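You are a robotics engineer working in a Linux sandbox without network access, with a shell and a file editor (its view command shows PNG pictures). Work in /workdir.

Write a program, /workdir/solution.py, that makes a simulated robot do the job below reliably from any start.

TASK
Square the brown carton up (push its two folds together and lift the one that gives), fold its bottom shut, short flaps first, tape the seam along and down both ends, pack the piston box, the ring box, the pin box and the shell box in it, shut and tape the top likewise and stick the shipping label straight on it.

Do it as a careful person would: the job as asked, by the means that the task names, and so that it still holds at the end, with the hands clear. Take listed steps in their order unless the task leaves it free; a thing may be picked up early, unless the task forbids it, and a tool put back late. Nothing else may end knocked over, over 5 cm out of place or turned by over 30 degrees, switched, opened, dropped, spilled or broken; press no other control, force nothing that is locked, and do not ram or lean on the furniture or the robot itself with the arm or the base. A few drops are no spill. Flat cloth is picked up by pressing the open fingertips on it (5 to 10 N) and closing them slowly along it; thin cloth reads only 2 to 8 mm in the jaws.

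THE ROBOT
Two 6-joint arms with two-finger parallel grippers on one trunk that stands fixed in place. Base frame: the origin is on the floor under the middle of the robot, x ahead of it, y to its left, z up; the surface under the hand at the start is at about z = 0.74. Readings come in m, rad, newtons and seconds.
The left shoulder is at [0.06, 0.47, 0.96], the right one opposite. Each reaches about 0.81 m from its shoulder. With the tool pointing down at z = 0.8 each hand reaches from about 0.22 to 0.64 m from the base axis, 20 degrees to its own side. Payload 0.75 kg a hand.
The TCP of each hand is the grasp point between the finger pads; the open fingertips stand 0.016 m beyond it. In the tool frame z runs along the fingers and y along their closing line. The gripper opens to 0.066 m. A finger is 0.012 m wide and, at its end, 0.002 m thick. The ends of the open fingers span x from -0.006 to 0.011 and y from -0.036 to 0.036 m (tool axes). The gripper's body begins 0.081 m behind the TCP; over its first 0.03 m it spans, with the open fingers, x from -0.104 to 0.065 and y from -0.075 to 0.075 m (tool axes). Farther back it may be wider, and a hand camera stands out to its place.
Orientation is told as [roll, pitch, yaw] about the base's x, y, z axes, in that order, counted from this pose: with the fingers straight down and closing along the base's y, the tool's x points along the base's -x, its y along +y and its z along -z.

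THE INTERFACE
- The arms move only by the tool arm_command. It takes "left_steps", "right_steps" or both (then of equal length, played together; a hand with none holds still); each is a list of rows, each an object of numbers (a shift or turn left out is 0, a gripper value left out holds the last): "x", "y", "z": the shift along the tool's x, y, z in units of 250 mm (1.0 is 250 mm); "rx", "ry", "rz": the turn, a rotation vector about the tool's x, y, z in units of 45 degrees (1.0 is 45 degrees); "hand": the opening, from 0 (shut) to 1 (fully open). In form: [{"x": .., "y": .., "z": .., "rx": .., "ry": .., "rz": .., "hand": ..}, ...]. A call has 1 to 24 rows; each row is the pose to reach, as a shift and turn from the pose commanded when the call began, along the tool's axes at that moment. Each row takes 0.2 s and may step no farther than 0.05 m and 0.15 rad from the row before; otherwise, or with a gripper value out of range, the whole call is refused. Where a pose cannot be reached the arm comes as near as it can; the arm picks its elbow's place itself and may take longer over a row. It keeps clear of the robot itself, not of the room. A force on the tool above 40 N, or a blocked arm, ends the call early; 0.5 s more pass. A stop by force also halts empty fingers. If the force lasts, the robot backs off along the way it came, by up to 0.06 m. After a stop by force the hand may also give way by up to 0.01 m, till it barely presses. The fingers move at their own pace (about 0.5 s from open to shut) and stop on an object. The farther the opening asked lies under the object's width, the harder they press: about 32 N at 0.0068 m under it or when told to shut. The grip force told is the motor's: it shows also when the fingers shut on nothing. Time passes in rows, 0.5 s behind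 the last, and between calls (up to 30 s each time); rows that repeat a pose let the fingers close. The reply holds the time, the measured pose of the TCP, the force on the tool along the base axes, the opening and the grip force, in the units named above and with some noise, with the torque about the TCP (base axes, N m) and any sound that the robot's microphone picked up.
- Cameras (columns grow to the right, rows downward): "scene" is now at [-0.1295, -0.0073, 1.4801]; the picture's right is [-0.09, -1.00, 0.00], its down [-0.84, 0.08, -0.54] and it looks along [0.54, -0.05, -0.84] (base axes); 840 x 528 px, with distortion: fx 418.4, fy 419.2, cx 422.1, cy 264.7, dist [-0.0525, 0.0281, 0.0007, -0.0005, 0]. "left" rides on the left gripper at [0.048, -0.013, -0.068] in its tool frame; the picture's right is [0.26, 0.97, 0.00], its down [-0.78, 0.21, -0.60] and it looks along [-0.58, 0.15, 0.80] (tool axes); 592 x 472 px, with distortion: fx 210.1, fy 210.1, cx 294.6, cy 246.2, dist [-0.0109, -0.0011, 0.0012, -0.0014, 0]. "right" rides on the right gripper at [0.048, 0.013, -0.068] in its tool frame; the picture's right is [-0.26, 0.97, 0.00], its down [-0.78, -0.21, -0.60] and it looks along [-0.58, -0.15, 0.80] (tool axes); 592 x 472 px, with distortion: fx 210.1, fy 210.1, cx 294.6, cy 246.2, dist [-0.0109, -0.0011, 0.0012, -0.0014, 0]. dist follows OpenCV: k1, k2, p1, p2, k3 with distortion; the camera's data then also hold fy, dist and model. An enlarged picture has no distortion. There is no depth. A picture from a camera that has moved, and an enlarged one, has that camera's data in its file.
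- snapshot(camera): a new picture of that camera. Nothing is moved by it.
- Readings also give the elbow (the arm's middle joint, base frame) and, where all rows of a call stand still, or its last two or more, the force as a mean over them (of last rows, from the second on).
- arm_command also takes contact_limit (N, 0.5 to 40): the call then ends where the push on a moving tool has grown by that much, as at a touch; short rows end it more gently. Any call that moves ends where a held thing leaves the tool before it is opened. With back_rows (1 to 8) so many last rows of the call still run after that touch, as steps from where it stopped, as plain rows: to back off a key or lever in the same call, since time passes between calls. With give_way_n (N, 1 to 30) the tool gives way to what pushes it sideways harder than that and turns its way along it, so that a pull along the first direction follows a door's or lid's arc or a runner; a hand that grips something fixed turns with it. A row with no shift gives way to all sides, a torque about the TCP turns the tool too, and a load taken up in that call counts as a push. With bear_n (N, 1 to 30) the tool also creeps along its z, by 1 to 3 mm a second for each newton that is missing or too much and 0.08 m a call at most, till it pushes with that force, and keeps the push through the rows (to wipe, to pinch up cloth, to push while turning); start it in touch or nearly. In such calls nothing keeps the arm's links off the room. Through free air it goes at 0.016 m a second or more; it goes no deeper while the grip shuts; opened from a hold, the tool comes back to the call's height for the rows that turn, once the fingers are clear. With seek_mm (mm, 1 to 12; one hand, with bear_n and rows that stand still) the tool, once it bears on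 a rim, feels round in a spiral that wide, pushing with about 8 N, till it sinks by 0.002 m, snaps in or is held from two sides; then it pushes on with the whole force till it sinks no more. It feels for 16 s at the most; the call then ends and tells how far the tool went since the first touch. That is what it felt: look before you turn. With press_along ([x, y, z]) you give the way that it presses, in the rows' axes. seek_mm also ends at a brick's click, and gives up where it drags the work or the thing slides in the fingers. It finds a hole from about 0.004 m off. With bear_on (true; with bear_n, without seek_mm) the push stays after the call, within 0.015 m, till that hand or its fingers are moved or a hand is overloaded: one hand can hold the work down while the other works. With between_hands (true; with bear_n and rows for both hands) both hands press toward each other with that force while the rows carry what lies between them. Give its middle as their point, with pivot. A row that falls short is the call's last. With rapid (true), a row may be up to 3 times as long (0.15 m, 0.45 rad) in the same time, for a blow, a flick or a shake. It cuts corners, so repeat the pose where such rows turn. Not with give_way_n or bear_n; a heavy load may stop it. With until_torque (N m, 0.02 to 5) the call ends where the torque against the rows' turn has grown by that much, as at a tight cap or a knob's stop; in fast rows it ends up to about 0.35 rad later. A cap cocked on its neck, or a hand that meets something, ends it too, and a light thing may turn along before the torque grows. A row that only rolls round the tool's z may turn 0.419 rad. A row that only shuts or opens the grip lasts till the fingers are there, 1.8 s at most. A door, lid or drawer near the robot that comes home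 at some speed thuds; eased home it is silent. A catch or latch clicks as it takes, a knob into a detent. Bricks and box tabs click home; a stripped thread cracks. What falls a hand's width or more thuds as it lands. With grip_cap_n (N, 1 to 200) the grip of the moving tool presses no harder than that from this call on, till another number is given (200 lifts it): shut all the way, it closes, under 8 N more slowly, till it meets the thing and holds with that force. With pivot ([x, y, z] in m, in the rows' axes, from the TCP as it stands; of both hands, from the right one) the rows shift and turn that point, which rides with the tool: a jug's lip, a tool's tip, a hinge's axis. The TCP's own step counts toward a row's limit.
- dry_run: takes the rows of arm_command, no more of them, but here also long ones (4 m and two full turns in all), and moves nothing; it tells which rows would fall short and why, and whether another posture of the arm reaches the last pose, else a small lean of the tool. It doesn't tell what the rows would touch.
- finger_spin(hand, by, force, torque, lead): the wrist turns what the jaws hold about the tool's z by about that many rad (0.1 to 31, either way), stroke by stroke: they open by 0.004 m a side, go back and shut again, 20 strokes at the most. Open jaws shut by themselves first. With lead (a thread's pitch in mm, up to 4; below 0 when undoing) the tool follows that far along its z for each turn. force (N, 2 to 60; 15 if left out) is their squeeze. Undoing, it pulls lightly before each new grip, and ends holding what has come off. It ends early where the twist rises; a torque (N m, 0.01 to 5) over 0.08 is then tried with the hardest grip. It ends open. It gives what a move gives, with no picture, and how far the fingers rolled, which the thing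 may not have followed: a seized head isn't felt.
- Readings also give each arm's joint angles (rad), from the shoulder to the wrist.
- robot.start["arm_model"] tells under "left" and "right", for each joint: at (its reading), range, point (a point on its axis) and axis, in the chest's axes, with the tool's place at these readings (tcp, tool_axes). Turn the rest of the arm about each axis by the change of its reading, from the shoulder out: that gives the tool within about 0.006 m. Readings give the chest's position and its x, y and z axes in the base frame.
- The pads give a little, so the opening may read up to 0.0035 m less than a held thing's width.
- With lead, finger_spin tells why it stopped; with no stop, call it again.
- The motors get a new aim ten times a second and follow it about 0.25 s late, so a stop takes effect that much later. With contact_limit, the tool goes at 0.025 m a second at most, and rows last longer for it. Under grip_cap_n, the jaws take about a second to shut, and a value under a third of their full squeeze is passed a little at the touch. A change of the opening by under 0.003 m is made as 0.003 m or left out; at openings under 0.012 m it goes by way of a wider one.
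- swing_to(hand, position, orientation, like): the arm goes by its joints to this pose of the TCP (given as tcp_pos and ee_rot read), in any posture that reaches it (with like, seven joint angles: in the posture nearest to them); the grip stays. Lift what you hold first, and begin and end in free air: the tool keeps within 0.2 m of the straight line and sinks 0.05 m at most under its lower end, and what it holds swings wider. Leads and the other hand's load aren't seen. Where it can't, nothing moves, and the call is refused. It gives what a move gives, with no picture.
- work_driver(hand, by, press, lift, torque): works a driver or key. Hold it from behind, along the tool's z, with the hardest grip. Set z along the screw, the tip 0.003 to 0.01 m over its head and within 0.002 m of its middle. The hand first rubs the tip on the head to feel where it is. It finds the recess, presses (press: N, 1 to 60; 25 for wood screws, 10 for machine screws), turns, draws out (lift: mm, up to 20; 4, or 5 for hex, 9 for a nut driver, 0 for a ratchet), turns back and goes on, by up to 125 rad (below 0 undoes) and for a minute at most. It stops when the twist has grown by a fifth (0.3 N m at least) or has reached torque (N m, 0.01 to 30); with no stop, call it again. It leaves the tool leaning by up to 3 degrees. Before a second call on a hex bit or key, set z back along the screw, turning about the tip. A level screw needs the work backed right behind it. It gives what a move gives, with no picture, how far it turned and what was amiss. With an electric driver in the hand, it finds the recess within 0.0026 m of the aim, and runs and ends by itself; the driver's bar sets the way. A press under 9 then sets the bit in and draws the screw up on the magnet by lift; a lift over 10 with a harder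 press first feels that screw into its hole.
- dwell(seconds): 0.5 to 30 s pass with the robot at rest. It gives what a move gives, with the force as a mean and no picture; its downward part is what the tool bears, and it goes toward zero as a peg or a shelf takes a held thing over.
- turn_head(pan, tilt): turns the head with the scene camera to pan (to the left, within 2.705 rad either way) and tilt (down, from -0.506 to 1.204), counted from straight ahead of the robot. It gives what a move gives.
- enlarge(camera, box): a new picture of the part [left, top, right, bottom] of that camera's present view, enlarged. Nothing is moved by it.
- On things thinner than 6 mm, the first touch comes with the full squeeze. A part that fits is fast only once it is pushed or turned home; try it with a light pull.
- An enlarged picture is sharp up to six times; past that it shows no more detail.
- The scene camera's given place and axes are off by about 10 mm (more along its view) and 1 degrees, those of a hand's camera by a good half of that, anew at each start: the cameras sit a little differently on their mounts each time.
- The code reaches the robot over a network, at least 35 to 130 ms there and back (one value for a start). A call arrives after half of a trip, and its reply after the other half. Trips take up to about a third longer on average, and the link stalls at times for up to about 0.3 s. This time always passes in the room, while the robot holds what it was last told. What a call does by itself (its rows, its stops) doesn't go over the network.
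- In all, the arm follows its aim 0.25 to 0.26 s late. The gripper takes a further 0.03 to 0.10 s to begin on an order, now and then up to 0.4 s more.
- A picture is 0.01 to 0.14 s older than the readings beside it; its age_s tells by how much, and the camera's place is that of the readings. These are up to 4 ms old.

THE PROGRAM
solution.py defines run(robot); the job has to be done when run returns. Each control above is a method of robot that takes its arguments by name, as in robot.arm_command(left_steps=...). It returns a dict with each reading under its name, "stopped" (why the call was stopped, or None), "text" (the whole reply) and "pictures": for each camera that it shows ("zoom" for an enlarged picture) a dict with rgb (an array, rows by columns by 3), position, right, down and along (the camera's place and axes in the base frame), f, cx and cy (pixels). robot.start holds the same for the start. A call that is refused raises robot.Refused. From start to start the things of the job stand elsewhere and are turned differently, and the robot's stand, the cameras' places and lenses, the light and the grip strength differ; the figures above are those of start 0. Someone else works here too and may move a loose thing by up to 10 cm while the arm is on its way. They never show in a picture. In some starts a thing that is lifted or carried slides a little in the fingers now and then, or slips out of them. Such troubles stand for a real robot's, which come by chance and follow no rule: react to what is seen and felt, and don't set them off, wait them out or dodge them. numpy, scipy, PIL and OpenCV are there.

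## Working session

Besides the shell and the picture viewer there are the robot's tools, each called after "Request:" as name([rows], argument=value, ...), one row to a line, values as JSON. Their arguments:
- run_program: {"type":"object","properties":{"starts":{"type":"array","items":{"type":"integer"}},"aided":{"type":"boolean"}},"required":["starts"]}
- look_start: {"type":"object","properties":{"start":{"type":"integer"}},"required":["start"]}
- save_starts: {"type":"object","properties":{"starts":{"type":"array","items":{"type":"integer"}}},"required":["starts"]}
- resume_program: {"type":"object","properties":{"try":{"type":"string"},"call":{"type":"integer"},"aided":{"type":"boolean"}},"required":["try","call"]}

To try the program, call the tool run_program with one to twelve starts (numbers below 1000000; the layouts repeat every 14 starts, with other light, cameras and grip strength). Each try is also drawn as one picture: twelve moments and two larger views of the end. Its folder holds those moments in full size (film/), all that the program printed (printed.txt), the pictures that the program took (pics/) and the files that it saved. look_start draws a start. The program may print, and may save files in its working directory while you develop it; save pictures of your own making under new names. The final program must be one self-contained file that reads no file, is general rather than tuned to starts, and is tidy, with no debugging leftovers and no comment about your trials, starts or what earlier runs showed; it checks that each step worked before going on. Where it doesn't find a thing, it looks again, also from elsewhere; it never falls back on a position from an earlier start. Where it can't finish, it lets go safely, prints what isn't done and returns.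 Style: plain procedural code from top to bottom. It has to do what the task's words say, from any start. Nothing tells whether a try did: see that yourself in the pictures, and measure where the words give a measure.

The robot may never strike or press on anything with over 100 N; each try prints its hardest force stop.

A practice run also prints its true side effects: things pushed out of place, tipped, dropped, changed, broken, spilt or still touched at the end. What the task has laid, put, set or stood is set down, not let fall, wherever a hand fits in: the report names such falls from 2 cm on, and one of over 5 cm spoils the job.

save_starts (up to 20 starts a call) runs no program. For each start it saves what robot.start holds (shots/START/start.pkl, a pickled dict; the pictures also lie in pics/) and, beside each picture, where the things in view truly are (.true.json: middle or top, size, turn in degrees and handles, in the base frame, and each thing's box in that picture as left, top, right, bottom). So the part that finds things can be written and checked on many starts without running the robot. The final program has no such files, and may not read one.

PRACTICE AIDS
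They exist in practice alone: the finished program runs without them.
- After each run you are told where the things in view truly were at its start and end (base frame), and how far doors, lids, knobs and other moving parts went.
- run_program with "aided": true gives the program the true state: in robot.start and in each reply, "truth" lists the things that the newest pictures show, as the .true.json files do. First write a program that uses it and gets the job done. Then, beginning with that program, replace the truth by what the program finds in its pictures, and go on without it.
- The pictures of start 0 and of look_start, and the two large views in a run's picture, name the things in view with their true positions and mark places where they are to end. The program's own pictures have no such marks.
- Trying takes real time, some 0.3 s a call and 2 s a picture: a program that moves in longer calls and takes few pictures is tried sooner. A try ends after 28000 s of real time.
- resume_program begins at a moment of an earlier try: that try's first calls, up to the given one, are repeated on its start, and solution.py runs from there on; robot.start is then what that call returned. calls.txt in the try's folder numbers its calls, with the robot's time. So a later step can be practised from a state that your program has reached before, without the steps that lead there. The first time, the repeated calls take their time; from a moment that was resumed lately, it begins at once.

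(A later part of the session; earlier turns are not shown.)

```bash
cd /workdir && ls && wc -l src/*.py dev/*.py
```

```text
__pycache__
dev
m1.png
m2.png
pics
runs
shots
solution.py
src
start0
   391 src/a_motion.py
   520 src/b_vision.py
   144 src/c_paths.py
   390 src/d_steps.py
   176 src/e_tape.py
    29 src/f_pack.py
    41 dev/cam.py
     1 dev/chk.py
   268 dev/core.py
    69 dev/devtools.py
    12 dev/e1.py
    19 dev/e2.py
    37 dev/errfit.py
     8 dev/fl.py
    44 dev/fric.py
    19 dev/gunlog.py
    60 dev/h1.py
    50 dev/hooks.py
    32 dev/layouts.py
    12 dev/lg.py
    47 dev/mock.py
    13 dev/mont.py
    23 dev/off.py
    25 dev/plan.py
    39 dev/plan2.py
    30 dev/stiff.py
     8 dev/t1.py
     5 dev/t2.py
     5 dev/t3.py
    76 dev/v0.py
    42 dev/v1.py
     8 dev/v2.py
  2643 total
```

```bash
cd /workdir && cat src/a_motion.py
```

```text
"""Erect, tape, pack, shut and label a carton with two soft arms."""
import itertools

import cv2
import numpy as np
from scipy.spatial.transform import Rotation

HANDS = ('left', 'right')
SIDE = {'left': -1.0, 'right': 1.0}
TABLE = 0.74
DOWN = np.diag([-1.0, 1.0, -1.0])
TIP = 0.016
OPEN = 0.066
UPPER_ARM, ARM_OFFSET, FOREARM, HAND_LENGTH = 0.3059, 0.1970, 0.3, 0.1998
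JOINT_RANGE = np.array([[-3.05, 3.05], [-1.81, 1.22], [0.4, 3.1], [-3.05, 3.05], [-1.83, 2.19], [-3.05, 3.05]])
PARKED = np.array([0.35, -0.35, 1.6])
# Degrees that each joint yields per newton metre, and degrees that friction holds it back.
OWN_SAG = np.array([0.0, 0.179, 0.07, 0.39, 0.162, 0.0])
LOAD_SAG = np.array([0.35, 0.25, 0.25, 0.7, 0.35, 3.0])
LINK_FLEX = np.array([0.0, 0.02, 0.0, 0.15, 0.15, 0.0])
JOINT_FRICTION = np.array([0.174, 0.31, 0.12, 0.2, 0.25, 0.18])
GEAR_FRICTION = np.array([0.0, 0.096, 0.068, 0.005, 0.036, 0.0])
NO_LOAD = (0.0, np.zeros(3))

S = {}


class Trouble(Exception):
    """A step that did not work."""


# ---------------------------------------------------------------- geometry

def vec(*a):
    return np.array(a, float)


def unit(v):
    return np.asarray(v, float) / np.linalg.norm(v)


def cos(degrees):
    return np.cos(np.radians(degrees))


def sin(degrees):
    return np.sin(np.radians(degrees))


def wrap(degrees, period=360):
    return (degrees + period / 2) % period - period / 2


def rot(axis, degrees):
    axis = np.eye(3)['xyz'.index(axis)] if isinstance(axis, str) else unit(axis)
    return cv2.Rodrigues(axis * np.radians(degrees))[0]


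def pose(p=(0, 0, 0), R=None):
    T = np.eye(4)
    T[:3, 3] = p
    if R is not None:
        T[:3, :3] = R
    return T


def nudge(v):
    return pose(v[:3], cv2.Rodrigues(np.array(v[3:6], float))[0])


def spot(x, y, yaw, height=0.0):
    return pose((x, y, TABLE + height), rot('z', yaw))


def heading(v):
    return np.degrees(np.arctan2(v[1], v[0]))


def inv(T):
    return pose(-T[:3, :3].T @ T[:3, 3], T[:3, :3].T)


def apply(T, P):
    return np.asarray(P, float) @ T[:3, :3].T + T[:3, 3]


def shifted(T, d):
    return pose(T[:3, 3] + d, T[:3, :3])


def raised(T, height):
    return shifted(T, (0, 0, height))


def turn_between(A, B):
    return Rotation.from_matrix(A[:3, :3].T @ B[:3, :3]).as_rotvec()


def blend(A, B, t):
    return pose(A[:3, 3] + t * (B[:3, 3] - A[:3, 3]), A[:3, :3] @ cv2.Rodrigues(t * turn_between(A, B))[0])


def axes(z, y=None, x=None):
    z = unit(z)
    y = unit(np.cross(z, np.cross(y, z) if x is None else x))
    return np.c_[np.cross(y, z), y, z]


def at_tip(p, R):
    return pose(np.asarray(p, float) - R[:, 2] * TIP, R)


# ---------------------------------------------------------------- the arms' model

def shoulder(hand):
    return vec(0.06, -0.47 * SIDE[hand], 0.96)


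def forward(hand, q):
    s, d = SIDE[hand], np.degrees(q)
    turned = rot('z', s * d[0])
    elbow = shoulder(hand) + turned @ rot('y', d[1] + np.degrees(ARM_OFFSET))[:, 2] * UPPER_ARM
    forearm = turned @ rot('y', d[1] + d[2])
    R = forearm @ rot('z', s * d[3]) @ rot('y', d[4]) @ rot('z', s * d[5])
    return pose(elbow + forearm[:, 2] * FOREARM + R[:, 2] * HAND_LENGTH, R)


def solve(hand, T, wrist):
    """Joint angles for a tool pose, with the wrist bent one way (1) or the other (-1); None if out of reach."""
    s = SIDE[hand]
    w = T[:3, 3] - T[:3, 2] * HAND_LENGTH - shoulder(hand)
    c = (w @ w - UPPER_ARM ** 2 - FOREARM ** 2) / (2 * UPPER_ARM * FOREARM)
    if abs(c) > 1:
        return None
    bend, turn = np.arccos(c), np.arctan2(w[1], w[0])
    upper = np.arctan2(np.hypot(w[0], w[1]), w[2]) - np.arctan2(FOREARM * np.sin(bend), UPPER_ARM + FOREARM * c)
    M = (rot('z', np.degrees(turn)) @ rot('y', np.degrees(upper + bend))).T @ T[:3, :3]
    return vec(s * turn, upper - ARM_OFFSET, bend + ARM_OFFSET, s * np.arctan2(wrist * M[1, 2], wrist * M[0, 2]),
               wrist * np.arccos(np.clip(M[2, 2], -1, 1)), s * np.arctan2(wrist * M[2, 1], -wrist * M[2, 0]))


def weight_torques(hand, q, load=NO_LOAD):
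    """The torques on the joints from the arm's own weight and from its load."""
    def energy(q):
        T = forward(hand, q)
        own = 2.0 * UPPER_ARM * np.cos(q[1] + ARM_OFFSET) + 1.66 * FOREARM * np.cos(q[1] + q[2]) + 0.108 * T[2, 2]
        return 9.81 * vec(own, load[0] * apply(T, load[1])[2])

    return ((np.array([energy(q + d) for d in 1e-4 * np.eye(6)]) - energy(q)) / 1e-4).T


def read_joints(hand):
    return np.delete(S['now'][hand + '_joint angles'], 2)


def joints(hand):
    """The true posture: the motors' readings with their offsets and the links' flex."""
    q = read_joints(hand)
    return q + S['offset'][hand] - np.radians(LINK_FLEX * weight_torques(hand, q, S['load'][hand]).sum(0))


def measured(hand):
    return forward(hand, joints(hand))


def lead(hand, q):
    """The pose to command so that the soft arm comes to the posture q, which becomes its aim."""
    S['way'][hand] = np.clip(S['way'][hand] + (q - S['q'][hand]) / 0.002, -1, 1)
    S['q'][hand], S['aim'][hand] = q, forward(hand, q)
    own, load = weight_torques(hand, q, S['load'][hand])
    friction = 0.9 * S['way'][hand] * (JOINT_FRICTION + GEAR_FRICTION * np.abs(own + load))
    lag = OWN_SAG * own + LOAD_SAG * load + LINK_FLEX * (own + load) + friction
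    return forward(hand, q - S['offset'][hand] + np.radians(lag))


def pressing(hand, T, force, point):
    """The aim at which the soft arm, held at T by what it touches, pushes with this force at this point."""
    q = solve(hand, T, np.sign(S['q'][hand][4]))
    if q is None:
        raise Trouble('the %s arm cannot reach' % hand)
    local = apply(inv(T), point)
    torque = np.array([(apply(forward(hand, q + d), local) - point) @ force for d in 1e-4 * np.eye(6)]) / 1e-4
    return forward(hand, q + np.radians(LOAD_SAG * torque))


def best_posture(hand, path):
    """The posture at the path's first pose from which all of it can be followed, and its room to the joint limits."""
    poses = path[:1]
    for A, B in zip(path, path[1:]):
        n = int(np.ceil(row_count(A, B, 0.2, 1.0)))
        poses += [blend(A, B, (k + 1) / n) for k in range(n)]
    best = (None, -9.0)
    for wrist in (np.sign(S['q'][hand][4]), -np.sign(S['q'][hand][4])):
        qs = [solve(hand, T, wrist) for T in poses]
        if any(q is None for q in qs):
            break
        qs = np.unwrap(qs, axis=0)
        room = min((qs - JOINT_RANGE[:, 0]).min(), (JOINT_RANGE[:, 1] - qs).min(),
                   0.9 - np.abs(np.diff(qs, axis=0)).max(initial=0))
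        if room > best[1] and best[1] < 0.15:
            best = (qs[0], room)
    return best


def gripper_points(width):
    """Points on the outside of the fingers, the rail, the two cameras and the wrist, in tool axes."""
    half = width / 2
    sections = [((-0.002, 0.009), half + 0.002, TIP), ((-0.011, 0.015), half + 0.012, -0.01),
                ((-0.018, 0.021), half + 0.02, -0.032), ((-0.027, 0.027), min(0.075, half + 0.03), -0.055),
                ((-0.025, 0.025), 0.075, -0.081), ((-0.025, 0.025), 0.04, -0.081), ((-0.025, 0.025), 0.075, -0.104),
                ((0.04, 0.064), 0.03, -0.068), ((0.04, 0.064), 0.03, -0.1), ((-0.104, -0.065), 0.025, -0.1),
                ((-0.112, -0.06), 0.025, -0.145), ((-0.035, 0.035), 0.035, -0.17), ((-0.035, 0.035), 0.04, -0.23)]
    return np.array([(x, s * y, z) for xs, y, z in sections for x in xs for s in (-1, 0, 1) if s or z < -0.06])


def distance_to(points, solid):
    """How far the nearest of these points is from a solid, which is a pose and three half sizes."""
    d = np.abs(apply(inv(solid[0]), points)) - solid[1]
    return (np.linalg.norm(np.maximum(d, 0), axis=1) + np.minimum(d.max(1), 0)).min()


def clearance(path, width, solids=()):
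    """The least gap between the gripper on this path and the solids, the robot's platform and the table."""
    local = gripper_points(width)
    points = np.vstack([apply(T, local) for T in path])
    platform = (pose((-0.325, 0, 0.536)), vec(0.5, 1.0, 0.3))
    body = points[np.tile(local[:, 2] < -0.02, len(path))]
    return min([body[:, 2].min() - TABLE] + [distance_to(points, solid) for solid in (platform, *solids)])


def margin(hand, path, width=OPEN, solids=()):
    """How comfortable a path is: 1 with ample room for the joints and the gripper, below 0 if it cannot be done."""
    gap = clearance(path, width, solids) / 0.015
    return gap if gap < 0 else min(1.0, gap, best_posture(hand, path)[1] / 0.15)


def rolled(path, degrees):
    return [T @ pose(R=rot('z', degrees)) for T in path]


def choose(options, score):
    """The first of the options that is comfortable, else the best that can be done at all."""
    best, best_score = None, 0.0
    for option in options:
        value = score(option)
        if value > best_score + 0.05:
            best, best_score = option, value
        if best_score > 0.95:
            break
    if best is None:
        raise Trouble('no free way for the arms')
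    return best


# ---------------------------------------------------------------- moving

def call(name, **args):
    reply = getattr(S['robot'], name)(**args)
    if 'clock' in reply:
        S['now'] = reply
    S['heard'] += ' '.join(line for line in reply['text'].split('\n') if 'heard' in line)
    return reply


def halted():
    """At the start and after a stop, the command of each arm is about the pose that it reads."""
    S['adrift'] = set(HANDS)
    for hand in HANDS:
        turn = Rotation.from_euler('xyz', S['now'][hand + '_ee_rot']).as_matrix()
        S['sent'][hand] = pose(S['now'][hand + '_tcp_pos'], turn @ DOWN)
        S['q'][hand], S['aim'][hand] = joints(hand), measured(hand)


def row_count(A, B, speed, turn):
    return max(np.linalg.norm(B[:3, 3] - A[:3, 3]) / speed, np.linalg.norm(turn_between(A, B)) / turn) / 0.2


def play(paths, grips=None, **options):
    """Lead the arms through rows of postures, 24 to a call. Returns why they stopped, or None."""
    rows = {hand: [] for hand in paths}
    last = {hand: S['sent'][hand] for hand in paths}
    for postures in zip(*paths.values()):
        to = {hand: lead(hand, q) for hand, q in zip(paths, postures)}
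        n = max(1, int(np.ceil(max(row_count(last[hand], to[hand], 0.24, 0.72) for hand in paths))))
        for hand in paths:
            rows[hand] += [blend(last[hand], to[hand], (k + 1) / n) for k in range(n)]
        last = to
    for first in range(0, len(rows[hand]), 24):
        args = {hand + '_steps': [] for hand in paths}
        for hand in paths:
            for T in rows[hand][first:first + 24]:
                d = inv(S['sent'][hand]) @ T
                values = np.r_[d[:3, 3] / 0.25, turn_between(np.eye(4), d) / (np.pi / 4)]
                row = dict(zip(('x', 'y', 'z', 'rx', 'ry', 'rz'), values.tolist()))
                if grips and hand in grips:
                    row['hand'] = float(np.clip(grips[hand] / OPEN, 0, 1))
                args[hand + '_steps'].append(row)
            S['sent'][hand] = T
        stopped = call('arm_command', **args, **options)['stopped']
        if stopped:
            halted()
            return stopped
    return None


def move(goals, speed=0.15, grips=None, turn=0.5, **options):
    """Straight moves through the given poses, all hands in step. Returns why they stopped, or None."""
    goals = {hand: goal if isinstance(goal, list) else [goal] for hand, goal in goals.items()}
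    last = {hand: S['aim'][hand] for hand in goals}
    paths = {hand: [S['q'][hand]] for hand in goals}
    for i in range(max(len(goal) for goal in goals.values())):
        to = {hand: goal[min(i, len(goal) - 1)] for hand, goal in goals.items()}
        n = max(1, int(np.ceil(max(row_count(last[hand], to[hand], speed, turn) for hand in goals))))
        for hand, path in paths.items():
            for k in range(n):
                q = solve(hand, blend(last[hand], to[hand], (k + 1) / n), np.sign(path[-1][4]))
                if q is None:
                    raise Trouble('the %s arm cannot reach' % hand)
                path.append(np.unwrap([path[-1], q], axis=0)[1])
        last = to
    return play({hand: path[1:] for hand, path in paths.items()}, grips, **options)


def swing(goals, speed=0.22, grips=None):
    """Move through the given postures along straight lines in joint space, all hands in step."""
    paths = {}
    for hand, postures in goals.items():
        path = [S['q'][hand]]
        for q in np.atleast_2d(postures):
            line = [forward(hand, between) for between in np.linspace(path[-1], q, 7)]
            n = sum(row_count(A, B, speed, 0.65) for A, B in zip(line, line[1:]))
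            n = max(1, int(np.ceil(max(n, np.abs(q - path[-1]).max() / 0.16))))
            path += list(np.linspace(path[-1], q, n + 1)[1:])
        paths[hand] = path[1:]
    n = max(len(path) for path in paths.values())
    stopped = play({hand: path + path[-1:] * (n - len(path)) for hand, path in paths.items()}, grips)
    for hand in goals:
        if not stopped and (hand in S['adrift'] or np.abs(joints(hand) - S['q'][hand]).max() > 0.15):
            anchor(hand)
    return stopped


def anchor(hand):
    """Tell the arm its aim and posture in absolute terms, since rows only count from the last command."""
    T = lead(hand, S['q'][hand])
    call('swing_to', hand=hand, position=T[:3, 3].tolist(), like=np.insert(S['q'][hand], 2, 0.0).tolist(),
         orientation=Rotation.from_matrix(T[:3, :3] @ DOWN).as_euler('xyz').tolist())
    S['sent'][hand] = T
    S['adrift'].discard(hand)


def parking(q):
    return np.r_[PARKED, q[3:]]


def park(*hands):
    """Take the hands up and aside, out of the head camera's way."""
    away = [hand for hand in hands or HANDS if np.abs(S['q'][hand][:3] - PARKED).max() > 0.05]
    if away:
        swing({hand: parking(S['q'][hand]) for hand in away})


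def route(hand, q):
    """Postures that lead to q: directly if the gripper keeps its height, else by way of the parking place."""
    now = S['q'][hand]
    points = gripper_points(OPEN)
    for postures in ([q], [parking(q), q], [parking(now), q]):
        line = np.vstack([np.linspace(a, b, 9) for a, b in zip([now] + postures, postures)])
        lows = [apply(forward(hand, between), points)[:, 2].min() for between in line]
        if min(lows) > min(lows[0], lows[-1], TABLE + 0.28) - 0.01:
            return postures
    return [parking(now), parking(q), q]


def goto(paths, grips=None):
    """Bring each hand to the first pose of its path, in a posture from which it can follow the rest."""
    goals = {}
    for hand, path in paths.items():
        q, room = best_posture(hand, path)
        if room < 0:
            raise Trouble('the %s arm cannot reach' % hand)
        goals[hand] = route(hand, q)
    if swing(goals, grips=grips):
        raise Trouble('a hand met something on its way')


def squeeze(widths, **options):
    """Work the grippers while the arms stand still."""
    rows = {hand + '_steps': [{'hand': float(np.clip(width / OPEN, 0, 1))}] * 4 for hand, width in widths.items()}
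    if call('arm_command', **rows, **options)['stopped']:
        halted()
```

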